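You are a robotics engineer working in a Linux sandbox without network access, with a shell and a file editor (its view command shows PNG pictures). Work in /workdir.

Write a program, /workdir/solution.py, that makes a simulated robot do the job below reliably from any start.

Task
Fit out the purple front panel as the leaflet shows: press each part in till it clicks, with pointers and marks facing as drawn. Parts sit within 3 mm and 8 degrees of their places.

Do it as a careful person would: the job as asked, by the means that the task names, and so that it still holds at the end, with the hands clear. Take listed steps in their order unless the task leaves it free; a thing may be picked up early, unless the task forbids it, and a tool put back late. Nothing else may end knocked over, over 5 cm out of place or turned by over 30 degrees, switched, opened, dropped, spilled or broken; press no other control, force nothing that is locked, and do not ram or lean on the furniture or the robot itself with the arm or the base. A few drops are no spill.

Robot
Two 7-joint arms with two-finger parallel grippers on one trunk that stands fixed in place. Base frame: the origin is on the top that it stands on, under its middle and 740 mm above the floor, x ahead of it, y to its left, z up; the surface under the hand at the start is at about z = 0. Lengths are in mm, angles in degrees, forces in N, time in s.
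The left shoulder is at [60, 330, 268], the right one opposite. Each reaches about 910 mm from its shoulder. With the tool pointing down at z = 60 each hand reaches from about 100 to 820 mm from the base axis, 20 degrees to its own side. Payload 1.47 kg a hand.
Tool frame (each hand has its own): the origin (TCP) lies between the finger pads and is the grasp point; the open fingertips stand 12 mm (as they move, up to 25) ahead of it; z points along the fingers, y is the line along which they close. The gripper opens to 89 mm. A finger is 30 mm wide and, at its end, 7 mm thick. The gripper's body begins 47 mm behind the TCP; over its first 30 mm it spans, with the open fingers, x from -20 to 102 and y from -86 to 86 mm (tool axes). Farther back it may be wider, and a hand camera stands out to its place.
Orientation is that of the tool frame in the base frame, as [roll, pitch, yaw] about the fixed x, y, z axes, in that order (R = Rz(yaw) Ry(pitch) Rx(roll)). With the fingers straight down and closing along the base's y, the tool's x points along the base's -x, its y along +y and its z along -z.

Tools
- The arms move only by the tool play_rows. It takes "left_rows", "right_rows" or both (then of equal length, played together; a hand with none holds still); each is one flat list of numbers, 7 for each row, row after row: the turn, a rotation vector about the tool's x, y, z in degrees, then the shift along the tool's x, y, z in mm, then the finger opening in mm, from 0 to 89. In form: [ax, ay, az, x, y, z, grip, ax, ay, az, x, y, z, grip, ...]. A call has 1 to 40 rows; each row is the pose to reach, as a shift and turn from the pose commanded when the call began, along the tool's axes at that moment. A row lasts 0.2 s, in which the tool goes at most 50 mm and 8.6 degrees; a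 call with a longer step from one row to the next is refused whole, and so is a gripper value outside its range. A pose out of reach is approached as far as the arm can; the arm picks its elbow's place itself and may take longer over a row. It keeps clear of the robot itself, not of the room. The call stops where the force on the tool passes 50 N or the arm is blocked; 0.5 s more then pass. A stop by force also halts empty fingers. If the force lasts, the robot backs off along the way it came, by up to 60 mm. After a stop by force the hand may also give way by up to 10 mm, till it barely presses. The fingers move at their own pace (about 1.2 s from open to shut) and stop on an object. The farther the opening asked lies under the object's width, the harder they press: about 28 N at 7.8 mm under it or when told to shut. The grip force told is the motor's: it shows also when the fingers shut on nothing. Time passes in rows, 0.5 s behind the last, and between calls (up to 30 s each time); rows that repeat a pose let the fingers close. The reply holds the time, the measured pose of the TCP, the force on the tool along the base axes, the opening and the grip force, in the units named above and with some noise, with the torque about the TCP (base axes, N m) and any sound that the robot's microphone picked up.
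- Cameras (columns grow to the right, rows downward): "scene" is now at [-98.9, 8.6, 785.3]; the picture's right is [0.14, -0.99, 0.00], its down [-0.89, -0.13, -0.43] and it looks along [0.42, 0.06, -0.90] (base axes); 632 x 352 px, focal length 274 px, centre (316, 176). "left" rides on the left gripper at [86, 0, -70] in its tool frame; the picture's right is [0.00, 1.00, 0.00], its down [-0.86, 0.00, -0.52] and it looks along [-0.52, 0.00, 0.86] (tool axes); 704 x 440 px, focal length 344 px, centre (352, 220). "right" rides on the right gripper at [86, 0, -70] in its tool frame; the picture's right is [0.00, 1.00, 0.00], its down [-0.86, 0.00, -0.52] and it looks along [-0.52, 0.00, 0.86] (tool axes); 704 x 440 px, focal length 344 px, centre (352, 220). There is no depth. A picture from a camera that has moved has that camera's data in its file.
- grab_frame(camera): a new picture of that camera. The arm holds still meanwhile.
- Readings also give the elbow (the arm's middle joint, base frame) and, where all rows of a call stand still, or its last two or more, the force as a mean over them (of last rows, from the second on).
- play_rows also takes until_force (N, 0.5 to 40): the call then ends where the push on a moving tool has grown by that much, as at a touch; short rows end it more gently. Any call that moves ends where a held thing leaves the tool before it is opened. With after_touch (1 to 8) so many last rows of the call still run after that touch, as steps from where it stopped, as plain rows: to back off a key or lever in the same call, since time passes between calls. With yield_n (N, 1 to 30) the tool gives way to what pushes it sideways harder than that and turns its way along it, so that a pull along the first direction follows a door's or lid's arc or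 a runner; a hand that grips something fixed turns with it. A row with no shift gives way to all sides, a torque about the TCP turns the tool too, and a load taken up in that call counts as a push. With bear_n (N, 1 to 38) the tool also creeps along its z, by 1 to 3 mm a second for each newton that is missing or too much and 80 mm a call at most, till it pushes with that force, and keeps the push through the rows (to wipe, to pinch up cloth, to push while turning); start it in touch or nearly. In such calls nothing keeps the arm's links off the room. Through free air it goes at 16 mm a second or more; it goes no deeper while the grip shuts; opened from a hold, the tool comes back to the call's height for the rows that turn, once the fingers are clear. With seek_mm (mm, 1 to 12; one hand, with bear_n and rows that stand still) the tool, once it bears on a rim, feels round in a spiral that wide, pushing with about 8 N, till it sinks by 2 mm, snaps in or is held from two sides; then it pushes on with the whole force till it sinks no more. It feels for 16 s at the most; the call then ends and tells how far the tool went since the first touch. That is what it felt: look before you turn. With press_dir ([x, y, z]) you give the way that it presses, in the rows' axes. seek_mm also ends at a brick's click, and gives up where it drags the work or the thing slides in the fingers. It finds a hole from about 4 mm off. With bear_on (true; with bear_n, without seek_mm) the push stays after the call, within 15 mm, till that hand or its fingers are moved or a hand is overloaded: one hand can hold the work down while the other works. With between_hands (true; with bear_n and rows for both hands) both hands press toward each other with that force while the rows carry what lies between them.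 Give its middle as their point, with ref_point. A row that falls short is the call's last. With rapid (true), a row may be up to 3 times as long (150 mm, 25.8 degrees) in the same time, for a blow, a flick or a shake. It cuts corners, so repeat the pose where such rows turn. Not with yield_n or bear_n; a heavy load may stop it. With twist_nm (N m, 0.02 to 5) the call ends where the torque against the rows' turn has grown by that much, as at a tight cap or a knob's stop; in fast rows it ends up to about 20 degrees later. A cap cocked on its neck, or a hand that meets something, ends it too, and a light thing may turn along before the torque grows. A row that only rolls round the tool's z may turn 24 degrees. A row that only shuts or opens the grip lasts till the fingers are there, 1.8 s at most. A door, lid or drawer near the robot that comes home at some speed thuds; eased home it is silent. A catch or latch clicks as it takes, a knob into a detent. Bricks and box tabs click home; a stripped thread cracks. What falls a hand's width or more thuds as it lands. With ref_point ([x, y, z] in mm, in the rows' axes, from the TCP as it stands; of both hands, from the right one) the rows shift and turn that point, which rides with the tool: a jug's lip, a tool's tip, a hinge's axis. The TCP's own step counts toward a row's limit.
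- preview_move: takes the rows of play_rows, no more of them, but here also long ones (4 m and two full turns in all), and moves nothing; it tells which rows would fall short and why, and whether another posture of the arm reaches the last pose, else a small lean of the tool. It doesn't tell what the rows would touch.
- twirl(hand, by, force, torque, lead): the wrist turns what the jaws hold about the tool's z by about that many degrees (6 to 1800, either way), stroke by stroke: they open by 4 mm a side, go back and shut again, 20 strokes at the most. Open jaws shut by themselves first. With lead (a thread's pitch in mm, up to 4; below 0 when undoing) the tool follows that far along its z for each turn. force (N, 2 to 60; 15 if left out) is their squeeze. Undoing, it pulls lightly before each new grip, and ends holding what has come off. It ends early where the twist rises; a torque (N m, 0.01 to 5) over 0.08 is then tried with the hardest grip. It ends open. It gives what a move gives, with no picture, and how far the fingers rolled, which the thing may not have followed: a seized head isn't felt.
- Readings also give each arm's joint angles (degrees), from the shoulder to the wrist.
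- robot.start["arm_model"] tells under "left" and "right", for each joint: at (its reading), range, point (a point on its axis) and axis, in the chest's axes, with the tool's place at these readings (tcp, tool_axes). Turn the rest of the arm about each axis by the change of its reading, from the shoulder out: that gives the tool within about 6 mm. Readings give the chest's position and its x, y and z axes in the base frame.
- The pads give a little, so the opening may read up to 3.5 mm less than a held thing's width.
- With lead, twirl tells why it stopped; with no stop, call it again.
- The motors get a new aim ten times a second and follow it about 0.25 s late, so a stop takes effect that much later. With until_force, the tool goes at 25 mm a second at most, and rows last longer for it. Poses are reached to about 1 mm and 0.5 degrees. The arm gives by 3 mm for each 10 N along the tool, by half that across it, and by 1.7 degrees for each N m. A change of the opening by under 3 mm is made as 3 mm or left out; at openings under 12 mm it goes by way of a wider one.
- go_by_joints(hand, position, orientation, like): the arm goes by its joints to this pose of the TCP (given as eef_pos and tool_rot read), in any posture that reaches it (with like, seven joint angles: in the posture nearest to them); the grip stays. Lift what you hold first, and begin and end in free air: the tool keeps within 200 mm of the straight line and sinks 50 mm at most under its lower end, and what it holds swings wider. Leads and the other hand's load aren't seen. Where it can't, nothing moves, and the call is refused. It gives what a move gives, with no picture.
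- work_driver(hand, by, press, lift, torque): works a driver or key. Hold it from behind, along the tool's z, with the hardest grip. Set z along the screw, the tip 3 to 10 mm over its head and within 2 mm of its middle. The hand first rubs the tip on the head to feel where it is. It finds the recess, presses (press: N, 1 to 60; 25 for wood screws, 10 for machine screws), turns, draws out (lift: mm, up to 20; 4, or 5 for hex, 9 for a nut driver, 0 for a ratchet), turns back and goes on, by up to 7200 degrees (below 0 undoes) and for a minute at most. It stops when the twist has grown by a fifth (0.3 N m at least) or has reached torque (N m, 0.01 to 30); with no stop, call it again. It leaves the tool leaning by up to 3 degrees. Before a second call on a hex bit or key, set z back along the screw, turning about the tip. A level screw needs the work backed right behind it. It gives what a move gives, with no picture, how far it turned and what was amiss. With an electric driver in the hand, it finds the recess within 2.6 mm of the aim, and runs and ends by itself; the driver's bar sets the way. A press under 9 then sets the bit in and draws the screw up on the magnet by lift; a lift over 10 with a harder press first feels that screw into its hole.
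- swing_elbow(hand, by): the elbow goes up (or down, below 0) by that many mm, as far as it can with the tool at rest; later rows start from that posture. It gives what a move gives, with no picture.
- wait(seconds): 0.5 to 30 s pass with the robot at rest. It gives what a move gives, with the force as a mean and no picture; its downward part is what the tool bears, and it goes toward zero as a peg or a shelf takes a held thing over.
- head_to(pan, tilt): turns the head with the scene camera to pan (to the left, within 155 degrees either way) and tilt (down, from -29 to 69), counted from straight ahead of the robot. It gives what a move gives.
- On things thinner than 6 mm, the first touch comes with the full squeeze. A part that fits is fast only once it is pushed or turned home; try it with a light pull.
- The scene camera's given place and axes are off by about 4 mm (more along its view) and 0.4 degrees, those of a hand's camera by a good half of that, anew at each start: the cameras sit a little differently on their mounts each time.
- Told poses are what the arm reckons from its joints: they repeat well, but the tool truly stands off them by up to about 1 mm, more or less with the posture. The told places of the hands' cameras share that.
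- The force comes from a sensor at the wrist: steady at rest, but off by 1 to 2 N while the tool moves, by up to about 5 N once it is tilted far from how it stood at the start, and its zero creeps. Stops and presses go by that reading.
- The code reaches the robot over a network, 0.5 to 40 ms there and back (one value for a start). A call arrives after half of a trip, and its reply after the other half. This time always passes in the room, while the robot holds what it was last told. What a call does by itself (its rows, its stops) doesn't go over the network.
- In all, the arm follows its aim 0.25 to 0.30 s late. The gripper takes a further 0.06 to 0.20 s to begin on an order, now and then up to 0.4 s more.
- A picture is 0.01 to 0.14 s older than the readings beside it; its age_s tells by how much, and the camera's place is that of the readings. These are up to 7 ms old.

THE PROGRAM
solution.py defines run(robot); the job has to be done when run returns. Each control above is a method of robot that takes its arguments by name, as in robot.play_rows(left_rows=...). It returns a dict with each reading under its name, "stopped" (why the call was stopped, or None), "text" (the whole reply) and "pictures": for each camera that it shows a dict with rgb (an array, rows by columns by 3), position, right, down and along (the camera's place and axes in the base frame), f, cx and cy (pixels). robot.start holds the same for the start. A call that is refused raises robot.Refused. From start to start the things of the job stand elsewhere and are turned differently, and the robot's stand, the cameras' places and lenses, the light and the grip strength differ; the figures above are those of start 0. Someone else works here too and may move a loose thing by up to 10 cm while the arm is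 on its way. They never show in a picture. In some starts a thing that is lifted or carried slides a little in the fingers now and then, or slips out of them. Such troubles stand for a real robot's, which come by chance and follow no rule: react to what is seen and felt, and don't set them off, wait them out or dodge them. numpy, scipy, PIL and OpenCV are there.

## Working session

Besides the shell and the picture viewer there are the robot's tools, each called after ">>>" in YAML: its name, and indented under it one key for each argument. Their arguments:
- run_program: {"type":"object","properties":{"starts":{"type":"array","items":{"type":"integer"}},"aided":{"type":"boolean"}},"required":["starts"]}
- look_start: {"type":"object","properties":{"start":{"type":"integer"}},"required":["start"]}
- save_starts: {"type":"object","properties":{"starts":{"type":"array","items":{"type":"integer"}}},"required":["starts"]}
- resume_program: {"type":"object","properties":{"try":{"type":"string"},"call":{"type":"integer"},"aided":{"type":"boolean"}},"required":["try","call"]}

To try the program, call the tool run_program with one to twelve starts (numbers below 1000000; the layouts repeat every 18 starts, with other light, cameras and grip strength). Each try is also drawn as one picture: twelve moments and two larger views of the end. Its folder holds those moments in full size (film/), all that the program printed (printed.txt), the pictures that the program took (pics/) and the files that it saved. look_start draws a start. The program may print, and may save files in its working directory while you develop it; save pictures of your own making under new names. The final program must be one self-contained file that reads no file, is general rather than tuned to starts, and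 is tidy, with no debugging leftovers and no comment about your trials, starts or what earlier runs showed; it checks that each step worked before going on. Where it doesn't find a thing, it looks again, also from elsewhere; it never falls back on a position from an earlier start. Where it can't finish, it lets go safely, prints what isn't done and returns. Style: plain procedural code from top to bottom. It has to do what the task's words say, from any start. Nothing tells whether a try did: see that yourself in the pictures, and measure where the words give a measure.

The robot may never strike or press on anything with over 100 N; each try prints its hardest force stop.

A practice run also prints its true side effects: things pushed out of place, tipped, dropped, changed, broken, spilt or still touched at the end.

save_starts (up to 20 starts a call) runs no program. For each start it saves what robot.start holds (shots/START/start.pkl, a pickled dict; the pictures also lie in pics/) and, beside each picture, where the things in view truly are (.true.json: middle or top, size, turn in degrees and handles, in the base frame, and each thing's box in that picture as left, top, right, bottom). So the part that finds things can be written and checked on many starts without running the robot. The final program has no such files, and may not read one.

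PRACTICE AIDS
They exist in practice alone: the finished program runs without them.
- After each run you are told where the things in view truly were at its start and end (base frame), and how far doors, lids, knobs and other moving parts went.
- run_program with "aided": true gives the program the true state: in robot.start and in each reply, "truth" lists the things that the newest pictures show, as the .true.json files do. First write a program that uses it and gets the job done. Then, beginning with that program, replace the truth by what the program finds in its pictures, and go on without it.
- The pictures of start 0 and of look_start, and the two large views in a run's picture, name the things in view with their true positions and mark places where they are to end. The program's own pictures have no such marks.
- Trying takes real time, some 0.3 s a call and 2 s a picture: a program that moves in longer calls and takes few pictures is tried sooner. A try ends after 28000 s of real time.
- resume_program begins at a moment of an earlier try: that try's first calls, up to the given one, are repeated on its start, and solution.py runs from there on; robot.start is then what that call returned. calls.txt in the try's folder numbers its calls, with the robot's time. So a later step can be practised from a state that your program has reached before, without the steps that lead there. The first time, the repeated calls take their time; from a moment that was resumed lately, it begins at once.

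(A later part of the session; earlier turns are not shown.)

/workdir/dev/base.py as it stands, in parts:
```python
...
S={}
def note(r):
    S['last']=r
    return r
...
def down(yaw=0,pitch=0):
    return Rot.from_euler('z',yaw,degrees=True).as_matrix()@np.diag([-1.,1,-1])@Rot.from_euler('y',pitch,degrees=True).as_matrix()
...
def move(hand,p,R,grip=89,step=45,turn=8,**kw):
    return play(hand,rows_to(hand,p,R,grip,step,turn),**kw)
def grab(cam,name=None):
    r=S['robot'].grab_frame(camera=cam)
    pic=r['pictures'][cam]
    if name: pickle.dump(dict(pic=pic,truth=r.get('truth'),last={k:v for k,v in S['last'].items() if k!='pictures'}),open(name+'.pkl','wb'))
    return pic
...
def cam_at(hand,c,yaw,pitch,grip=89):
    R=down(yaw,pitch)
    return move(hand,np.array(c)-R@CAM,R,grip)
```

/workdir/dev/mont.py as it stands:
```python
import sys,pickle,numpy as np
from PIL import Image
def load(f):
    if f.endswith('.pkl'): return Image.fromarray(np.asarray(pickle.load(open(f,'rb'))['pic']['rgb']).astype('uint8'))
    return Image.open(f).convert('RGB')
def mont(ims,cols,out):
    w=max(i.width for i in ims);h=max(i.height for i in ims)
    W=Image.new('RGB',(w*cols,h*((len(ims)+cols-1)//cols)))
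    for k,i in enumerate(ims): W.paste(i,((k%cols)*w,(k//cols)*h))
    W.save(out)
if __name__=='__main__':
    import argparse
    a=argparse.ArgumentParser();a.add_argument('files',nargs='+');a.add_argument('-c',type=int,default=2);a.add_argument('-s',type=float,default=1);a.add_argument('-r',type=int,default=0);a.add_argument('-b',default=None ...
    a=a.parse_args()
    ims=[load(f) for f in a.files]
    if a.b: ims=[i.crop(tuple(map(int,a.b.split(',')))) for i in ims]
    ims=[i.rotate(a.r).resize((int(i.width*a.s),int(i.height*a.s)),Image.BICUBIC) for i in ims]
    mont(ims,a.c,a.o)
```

View /workdir/pics/m.png

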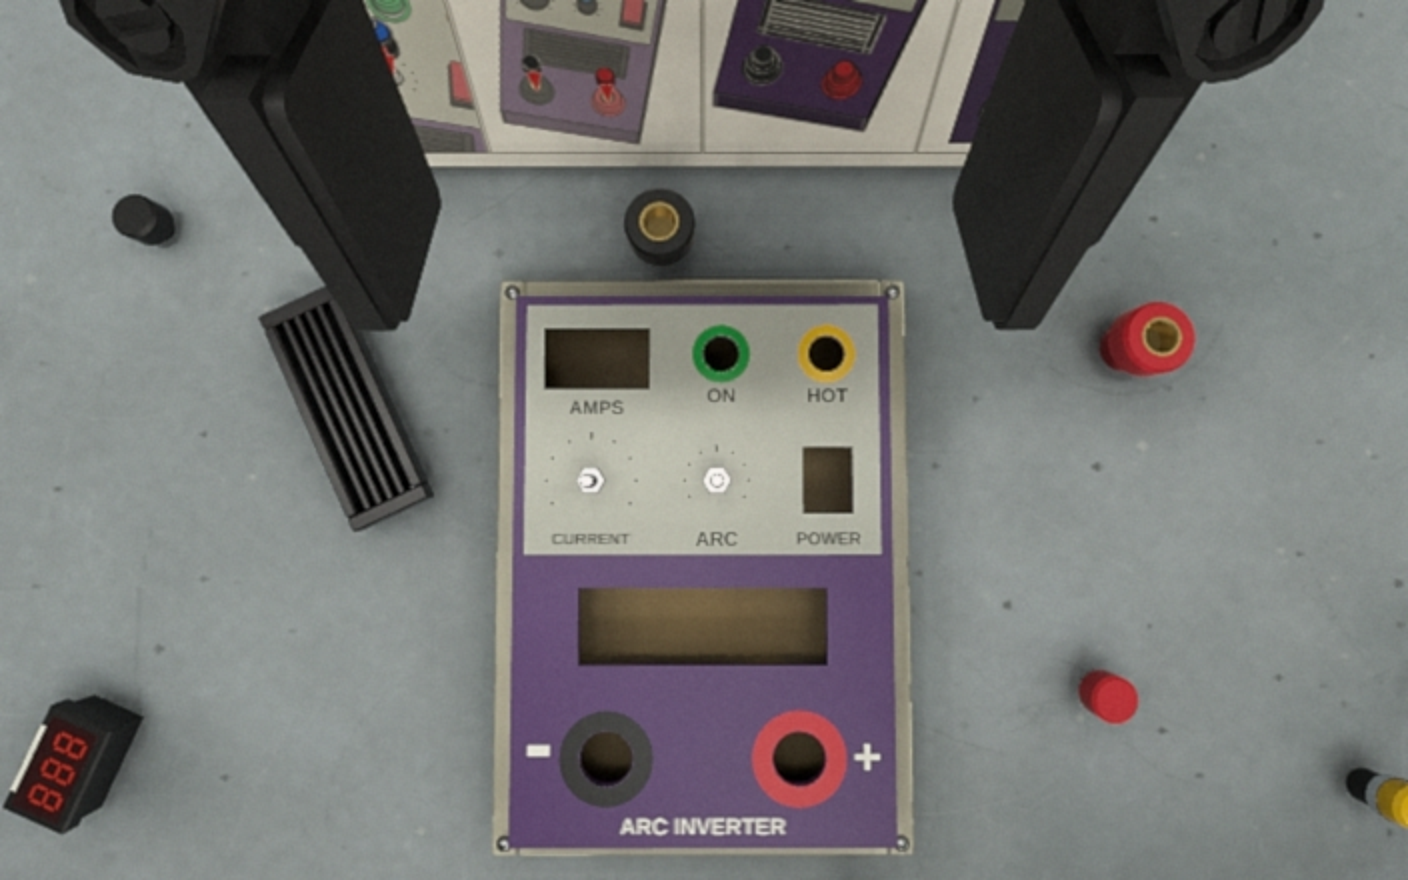

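View /workdir/pics/m2.png

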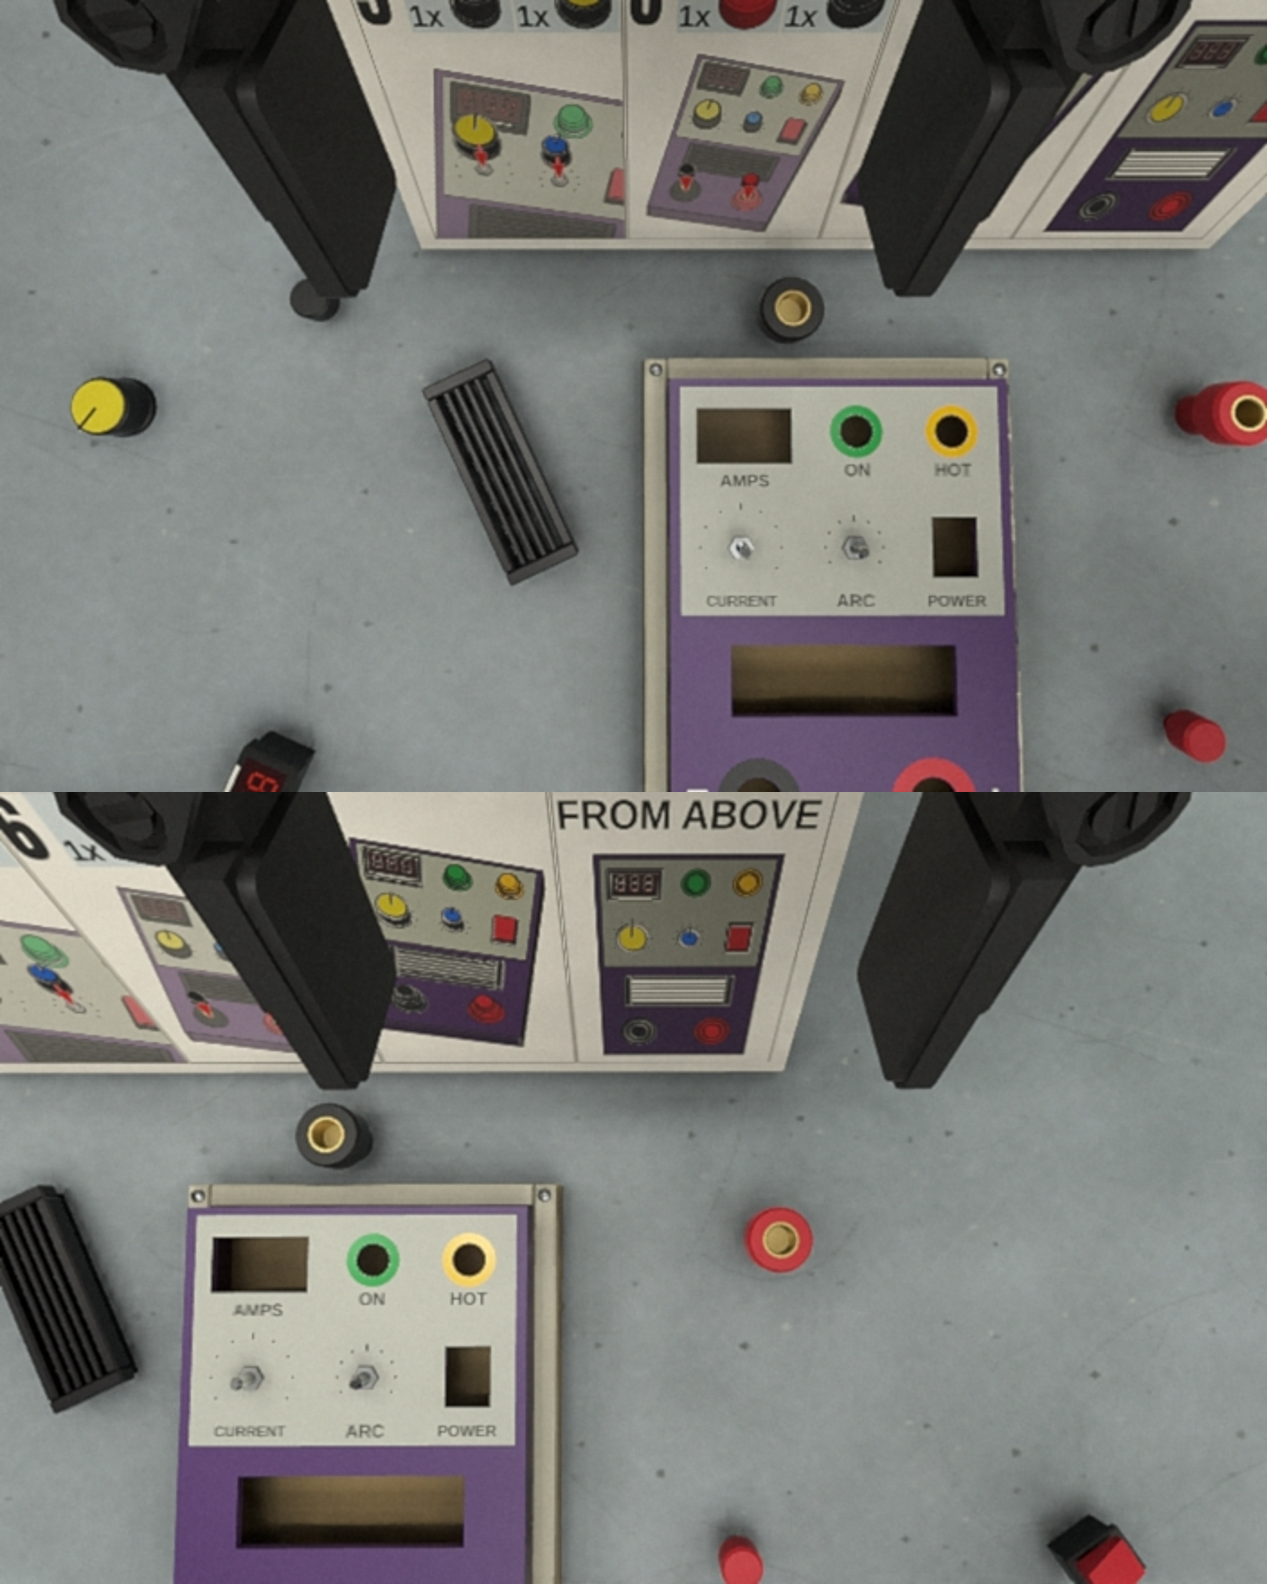

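View /workdir/pics/m3.png

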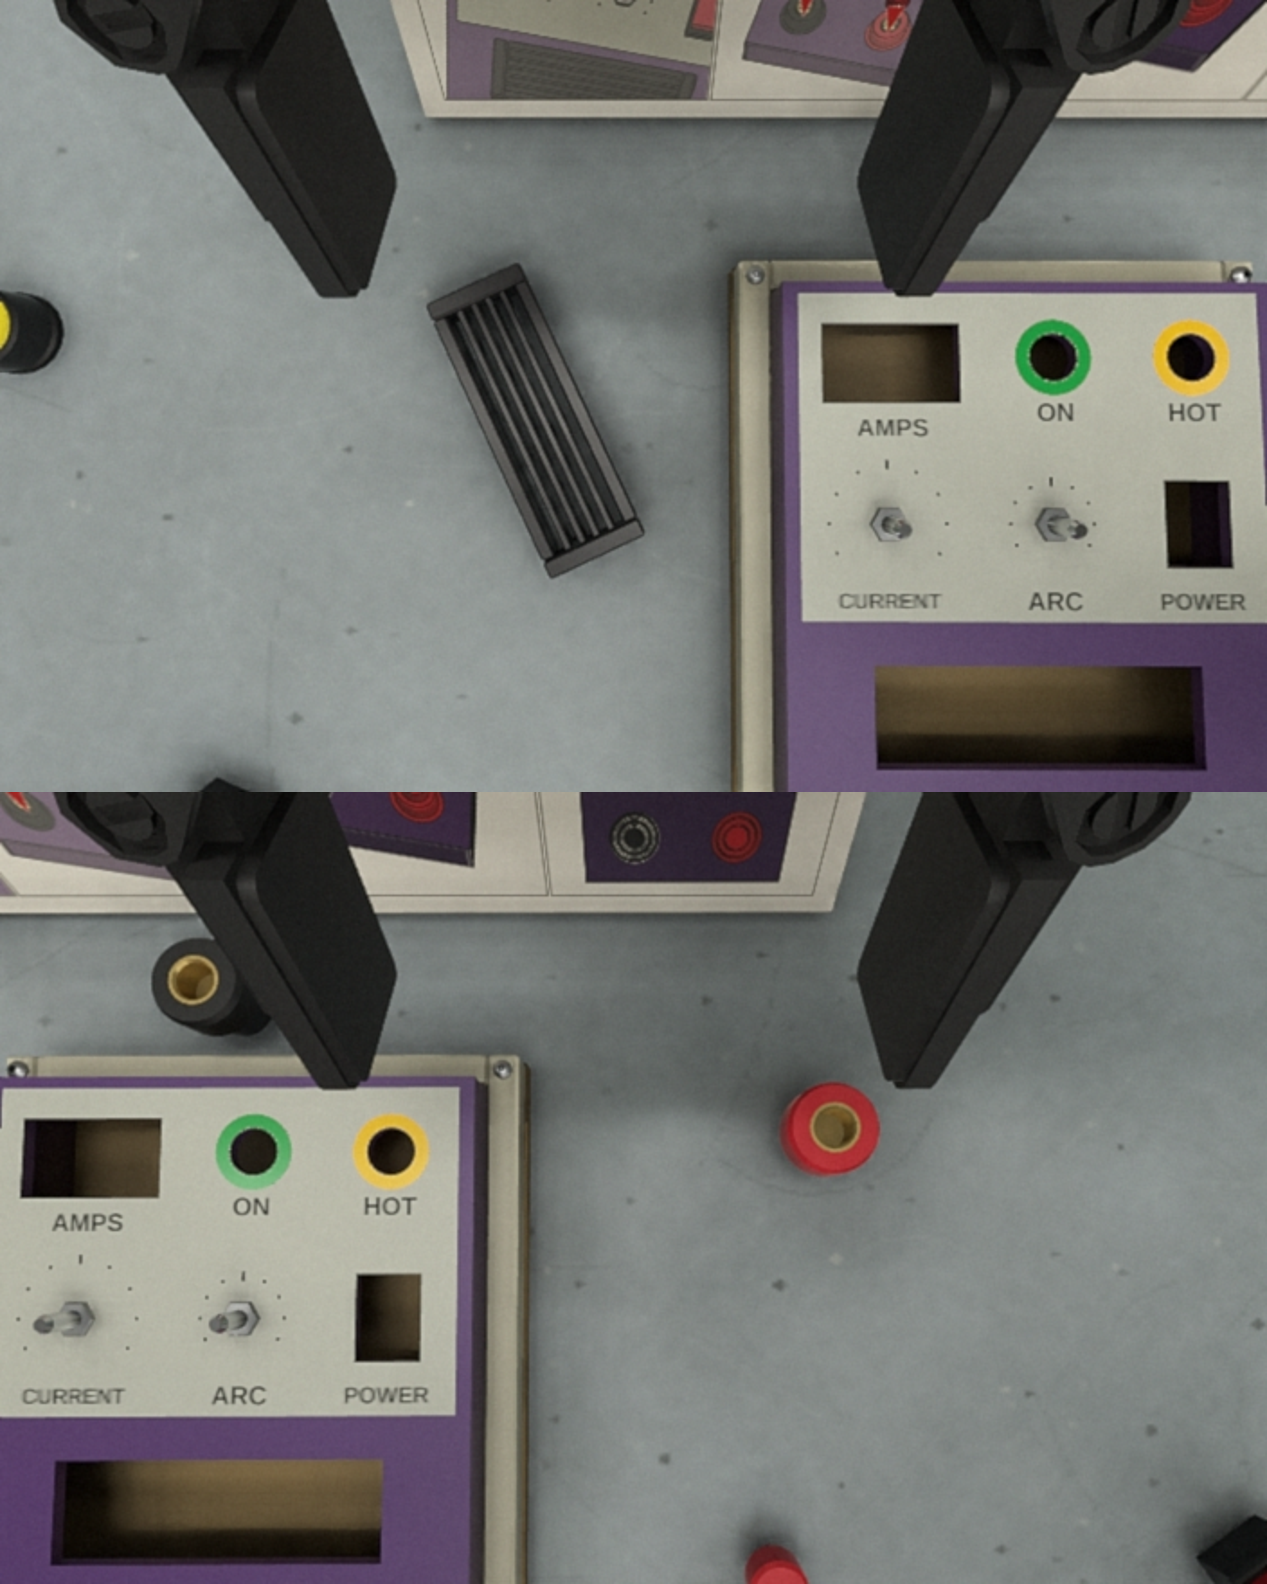

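```bash
cd /workdir; cat dev/base.py > solution.py; cat >> solution.py <<'EOF'
def run(robot):
    S['robot']=robot; note(robot.start)
    T={t['name']:t for t in robot.start['truth']}
    r=move('left',[300,550,330],down(0))
    L=T['leaflet']['centre']
    for i,(dy,x,z) in enumerate([(0,330,330),(150,470,270),(50,470,270),(-50,470,270),(-150,470,270),(-150,430,190),(-50,430,190),(50,430,190),(150,430,190)]):
        r=cam_at('right',[x+L[0]-629,L[1]+dy,z],0,-30); print(r['stopped'],r['right_eef_pos'],r['right_tool_rot'])
        grab('right',f'leaf{i}')
EOF
```

```text
(no output)
```

>>> run_program:
  starts: [1]
  aided: true

```text
start 1: the program ran to its end; ended at 18 s after 19 calls; force stops 0; side effects: none; picture: runs/003_start1/film.png
truly, at the start (base frame, mm): black cable socket middle [495.0, 24.0, 16.0], turned -162.0 degrees; black dust cap middle [503.0, 267.0, 10.0], turned 29.0 degrees; red cable socket middle [444.0, -196.0, 16.0], turned 27.0 degrees; red dust cap middle [283.0, -178.0, 10.0], turned -142.0 degrees; green pilot lamp middle [124.0, -165.0, 14.0], turned 24.0 degrees; yellow pilot lamp middle [240.0, -301.0, 14.0], turned -98.0 degrees; large knob middle [448.0, 372.0, 9.0], turned 53.0 degrees; small knob middle [177.0, -67.0, 9.0], turned -176.0 degrees; rocker switch middle [285.0, -355.0, 15.0], turned 34.0 degrees; amp meter middle [256.0, 287.0, 12.0], turned 157.0 degrees; vent grille middle [415.0, 170.0, 8.0], turned -155.0 degrees; front panel middle [345.0, 5.0, 30.0], turned -90.0 degrees; leaflet middle [629.0, 5.0, 133.0], turned -90.0 degrees
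truly, at the end (base frame, mm): black cable socket middle [495.0, 24.0, 16.0], turned -162.0 degrees; black dust cap middle [503.0, 267.0, 10.0], turned 29.0 degrees; red cable socket middle [444.0, -196.0, 16.0], turned 27.0 degrees; red dust cap middle [283.0, -178.0, 10.0], turned -142.0 degrees; green pilot lamp middle [124.0, -165.0, 14.0], turned 24.0 degrees; yellow pilot lamp middle [240.0, -301.0, 14.0], turned -98.0 degrees; large knob middle [448.0, 372.0, 9.0], turned 53.0 degrees; small knob middle [177.0, -67.0, 9.0], turned -176.0 degrees; rocker switch middle [285.0, -355.0, 15.0], turned 34.0 degrees; amp meter middle [256.0, 287.0, 12.0], turned 157.0 degrees; vent grille middle [415.0, 170.0, 8.0], turned -155.0 degrees; leaflet middle [629.0, 5.0, 133.0], turned -90.0 degrees; front panel middle [345.0, 5.0, 30.0], turned -90.0 degrees; terminal boot middle [255.0, 545.0, 14.0], turned -10.0 degrees; thermal switch middle [330.0, 550.0, 10.0], turned -90.0 degrees; large flange nut middle [295.0, 605.0, 6.0], turned -39.0 degrees
None [440.5, 4.1, 311.7] [-180.0, 30.1, 180.0]
None [578.1, 155.9, 253.8] [-180.0, 30.1, 180.0]
None [579.8, 55.9, 250.7] [-179.9, 29.7, 180.0]
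None [579.5, -46.3, 252.4] [180.0, 29.9, 179.9]
None [579.4, -144.5, 252.6] [179.9, 30.4, 180.0]
None [540.1, -144.7, 173.1] [180.0, 29.9, -180.0]
None [539.1, -46.5, 172.3] [179.9, 29.9, -180.0]
None [539.2, 55.3, 171.6] [180.0, 29.9, -180.0]
None [540.6, 154.5, 171.7] [-179.9, 30.1, 180.0]
```

```bash
cd /workdir; python3 dev/mont.py runs/003_start1/leaf{1,2,3,4}.pkl -r 180 -s 2 -b 190,60,514,440 -c 2 -o pics/m2.png;python3 dev/mont.py runs/003_start1/leaf{8,7,6,5}.pkl -r 180 -s 2 -b 190,60,514,440 -c 2 -o pics/m3.png
```

```text
(no output)
```

View /workdir/pics/m2.png

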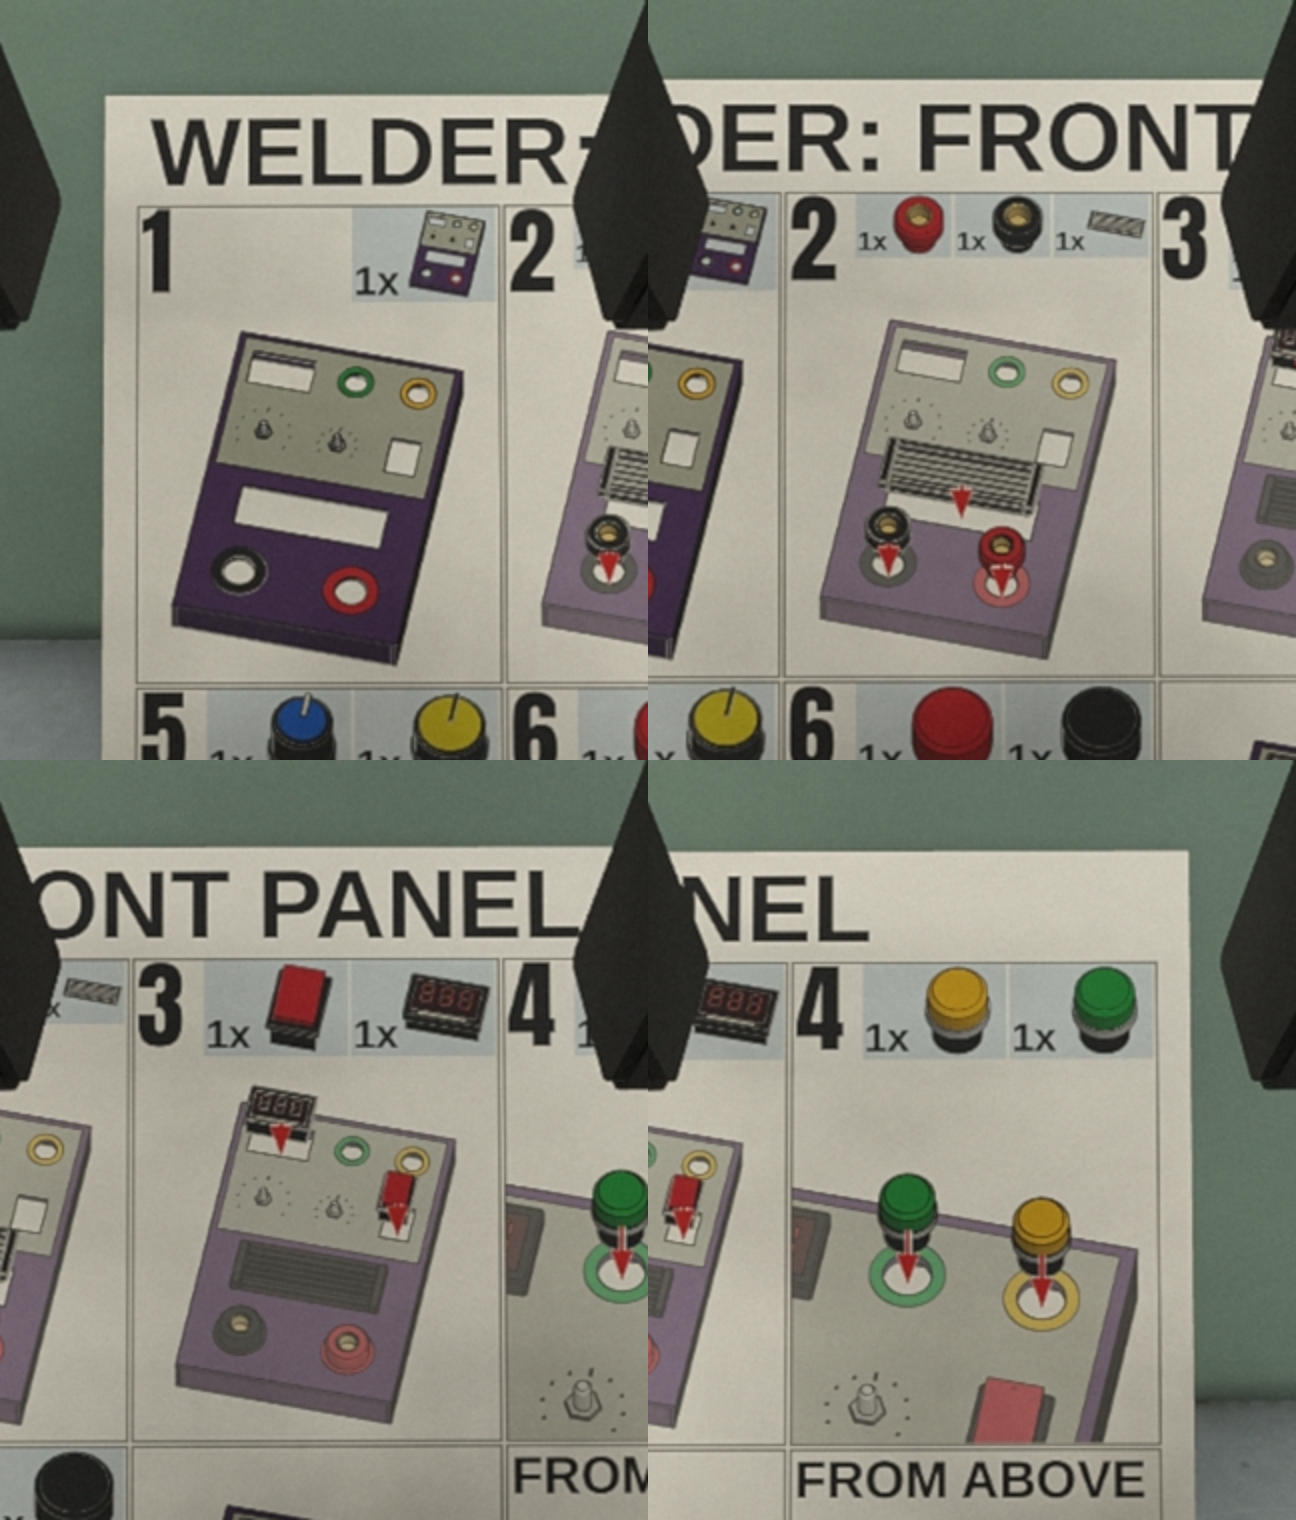

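View /workdir/pics/m3.png

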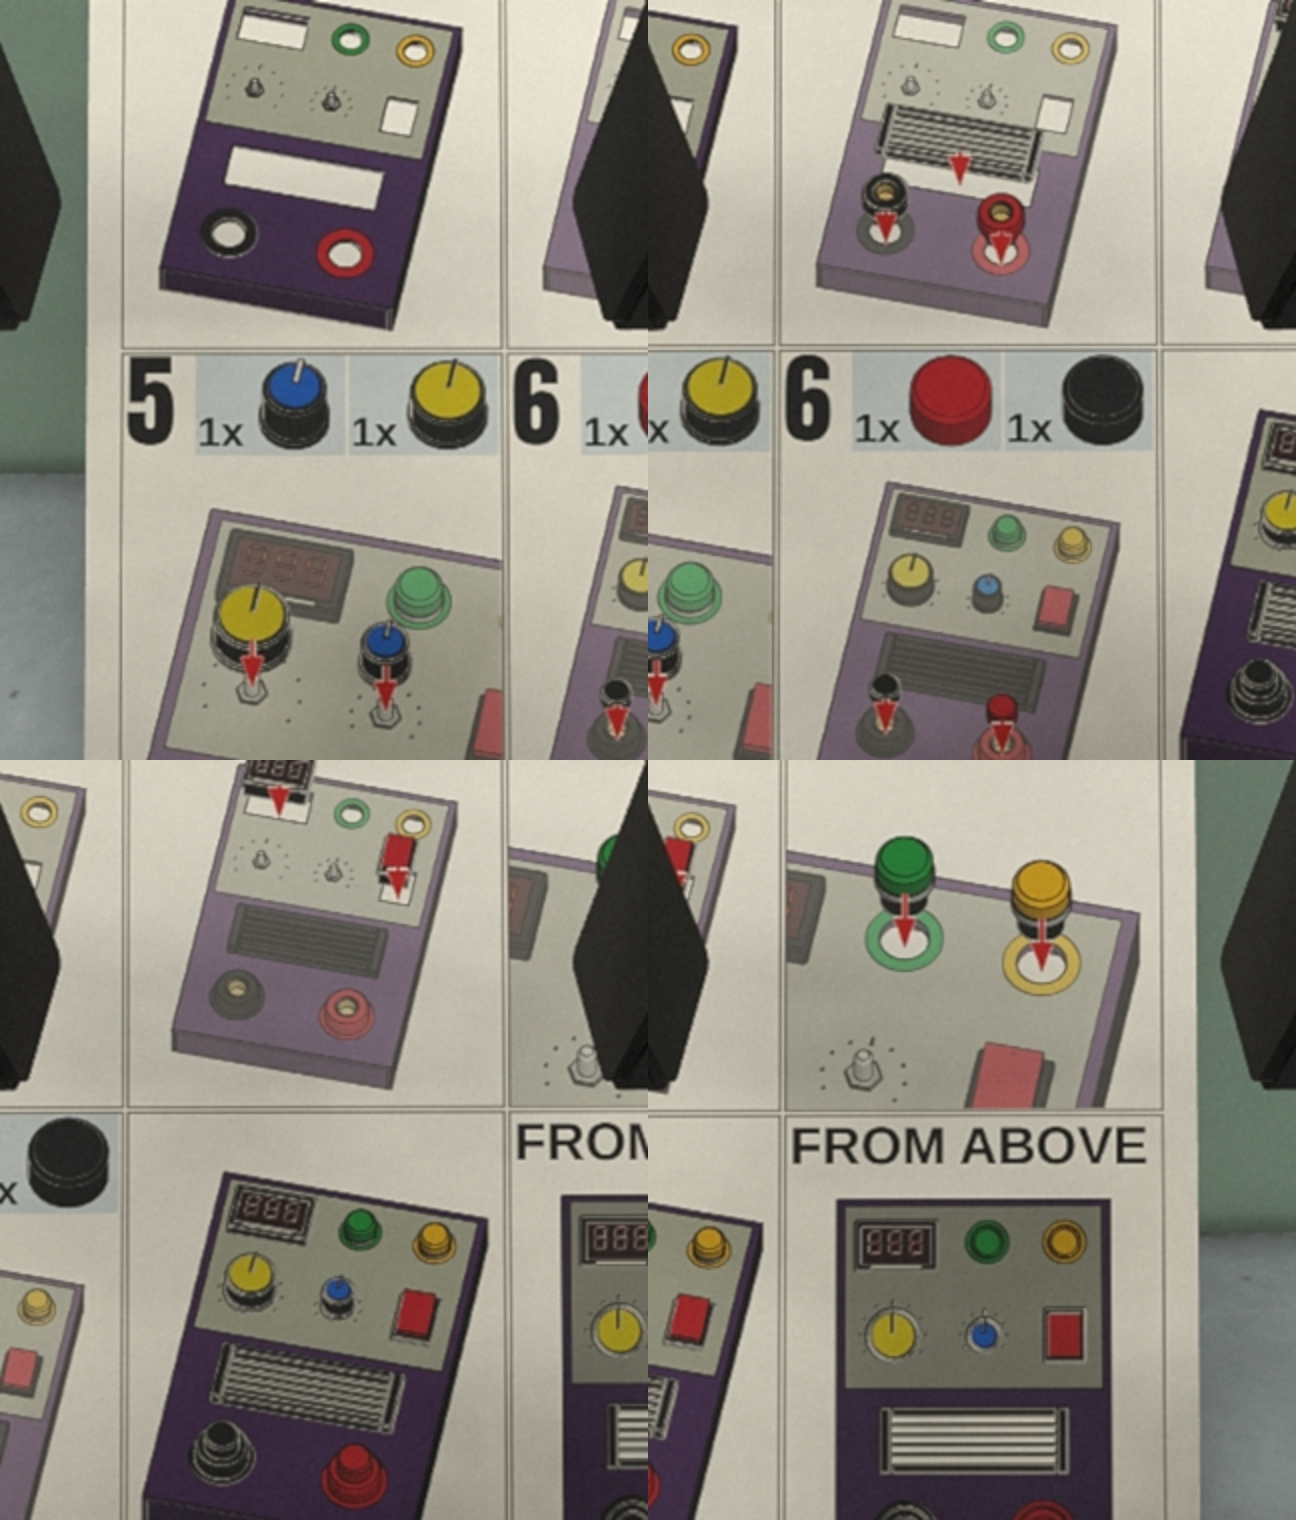

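```bash
cd /workdir; cat >> dev/base.py <<'EOF'
def look_at(hand,target,yaw,elev_from_vertical,dist,grip=89,off=0):
    pitch=31.15-elev_from_vertical-off
    e=np.radians(elev_from_vertical); y=np.radians(yaw)
    d=np.array([np.sin(e)*np.cos(y),np.sin(e)*np.sin(y),-np.cos(e)])
    return cam_at(hand,np.array(target)-dist*d,yaw,pitch,grip)
EOF
cat dev/base.py > solution.py; cat >> solution.py <<'EOF'
def run(robot):
    S['robot']=robot; note(robot.start)
    T={t['name']:t for t in robot.start['truth']}
    r=move('left',[300,550,330],down(0))
    for i,tg in enumerate([(604,-50,212),(575,-160,135),(553,-145,72),(553,-45,72)]):
        r=look_at('right',tg,0,60,150); print(r['stopped'],r['right_eef_pos'],r['right_tool_rot'])
        grab('right',f'leaf{i}')
    move('right',[350,-200,200],down(0))
    for hand,names in (('right',['rocker switch','red cable socket','red dust cap','yellow pilot lamp','small knob']),('left',['large knob','amp meter','vent grille','black dust cap'])):
        for n in names:
            c=np.array(T[n]['centre'])
            for j,(yaw,el,d) in enumerate([(0,0,150),(0,55,175)]+([(-56,55,175),(34,55,175)] if n=='rocker switch' else [])+([(25,45,175),(-65,45,175)] if n in('vent grille',) else [])):
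                if n=='small knob' : yaw=80
                r=look_at(hand,c,yaw,el,d); print(n,r['stopped'],r[hand+'_eef_pos'],r[hand+'_tool_rot'])
                grab(hand,n.replace(' ','_')+str(j))
            move(hand,[c[0]+30,c[1],200],down(0))
        move(hand,[300,-450 if hand=='right' else 450,300],down(0))
EOF
```

```text
(no output)
```

>>> run_program:
  starts: [1]
  aided: true

```text
start 1: the program ran to its end; ended at 76 s after 65 calls; force stops 0; side effects: none; picture: runs/004_start1/film.png
truly, at the start (base frame, mm): black cable socket middle [495.0, 24.0, 16.0], turned -162.0 degrees; black dust cap middle [503.0, 267.0, 10.0], turned 29.0 degrees; red cable socket middle [444.0, -196.0, 16.0], turned 27.0 degrees; red dust cap middle [283.0, -178.0, 10.0], turned -142.0 degrees; green pilot lamp middle [124.0, -165.0, 14.0], turned 24.0 degrees; yellow pilot lamp middle [240.0, -301.0, 14.0], turned -98.0 degrees; large knob middle [448.0, 372.0, 9.0], turned 53.0 degrees; small knob middle [177.0, -67.0, 9.0], turned -176.0 degrees; rocker switch middle [285.0, -355.0, 15.0], turned 34.0 degrees; amp meter middle [256.0, 287.0, 12.0], turned 157.0 degrees; vent grille middle [415.0, 170.0, 8.0], turned -155.0 degrees; front panel middle [345.0, 5.0, 30.0], turned -90.0 degrees; leaflet middle [629.0, 5.0, 133.0], turned -90.0 degrees
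truly, at the end (base frame, mm): black cable socket middle [495.0, 24.0, 16.0], turned -162.0 degrees; black dust cap middle [503.0, 267.0, 10.0], turned 29.0 degrees; red cable socket middle [444.0, -196.0, 16.0], turned 27.0 degrees; red dust cap middle [283.0, -178.0, 10.0], turned -142.0 degrees; green pilot lamp middle [124.0, -165.0, 14.0], turned 24.0 degrees; yellow pilot lamp middle [240.0, -301.0, 14.0], turned -98.0 degrees; large knob middle [448.0, 372.0, 9.0], turned 53.0 degrees; small knob middle [177.0, -67.0, 9.0], turned -176.0 degrees; rocker switch middle [211.0, -347.0, 15.0], turned 29.0 degrees; amp meter middle [256.0, 287.0, 12.0], turned 157.0 degrees; vent grille middle [415.0, 170.0, 8.0], turned -155.0 degrees; terminal boot middle [255.0, 545.0, 14.0], turned -10.0 degrees; thermal switch middle [330.0, 550.0, 10.0], turned -90.0 degrees; large flange nut middle [295.0, 605.0, 6.0], turned -39.0 degrees; snubber capacitor middle [395.0, 595.0, 13.0], turned -105.0 degrees; large flange nut middle [240.0, 605.0, 6.0], turned -73.0 degrees
None [583.3, -50.5, 266.9] [-179.6, 28.7, -179.8]
None [554.5, -158.6, 189.9] [179.7, 28.9, 180.0]
None [532.5, -145.7, 126.7] [179.9, 28.9, 180.0]
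None [531.8, -44.6, 126.9] [180.0, 28.8, 179.9]
rocker switch None [323.0, -355.6, 61.6] [-179.4, -31.4, 179.6]
rocker switch None [268.5, -355.7, 80.3] [-179.9, 9.2, 179.9]
rocker switch None [269.8, -350.7, 81.4] [-179.0, 10.8, 172.2]
rocker switch None [269.7, -351.9, 82.2] [-179.0, 10.7, 173.7]
red cable socket None [481.0, -195.7, 62.9] [-179.8, -31.2, 179.7]
red cable socket None [407.8, -195.9, 85.9] [179.9, 23.6, 180.0]
red dust cap None [319.9, -177.4, 55.5] [179.8, -31.3, -179.5]
red dust cap None [247.1, -178.6, 81.1] [179.9, 24.2, 179.8]
yellow pilot lamp None [278.1, -301.5, 60.2] [-179.9, -31.5, 179.9]
yellow pilot lamp None [237.3, -300.9, 73.6] [180.0, -0.7, 180.0]
small knob None [186.0, -33.1, 56.4] [-179.5, -30.8, -101.7]
small knob None [172.5, -99.3, 78.6] [-179.7, 20.9, -100.0]
large knob None [485.3, 372.9, 54.2] [-179.8, -31.0, -179.9]
large knob None [411.6, 371.7, 80.3] [179.8, 23.8, 179.7]
amp meter None [292.8, 286.9, 57.2] [179.9, -31.5, -180.0]
amp meter None [244.8, 286.1, 75.0] [-179.6, 5.7, -179.7]
vent grille None [451.4, 170.0, 52.6] [179.7, -31.5, -179.9]
vent grille None [378.7, 170.0, 79.8] [-180.0, 24.4, 180.0]
vent grille None [394.0, 160.0, 83.7] [179.9, 13.8, -155.0]
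vent grille None [405.4, 192.1, 84.3] [-179.9, 14.1, 114.8]
black dust cap None [540.1, 266.8, 54.9] [179.9, -31.1, 179.6]
black dust cap None [467.2, 266.8, 82.7] [179.9, 23.9, -180.0]
```

```bash
cd /workdir/runs/004_start1; python3 ../../dev/mont.py leaf{0,1,2,3}.pkl -r 180 -s 2.5 -b 232,100,472,340 -c 2 -o /workdir/pics/m2.png;python3 ../../dev/mont.py red_cable*.pkl red_dust*.pkl yellow*.pkl small*.pkl large*.pkl amp*.pkl -r 180 -s 2.2 -b 277,145,427,295 -c 4 -o /workdir/pics/m3.png; python3 ../../dev/mont.py vent*.pkl -r 180 -s 2 -b 202,70,502,370 -c 2 -o /workdir/pics/m.png
```

```text
(no output)
```

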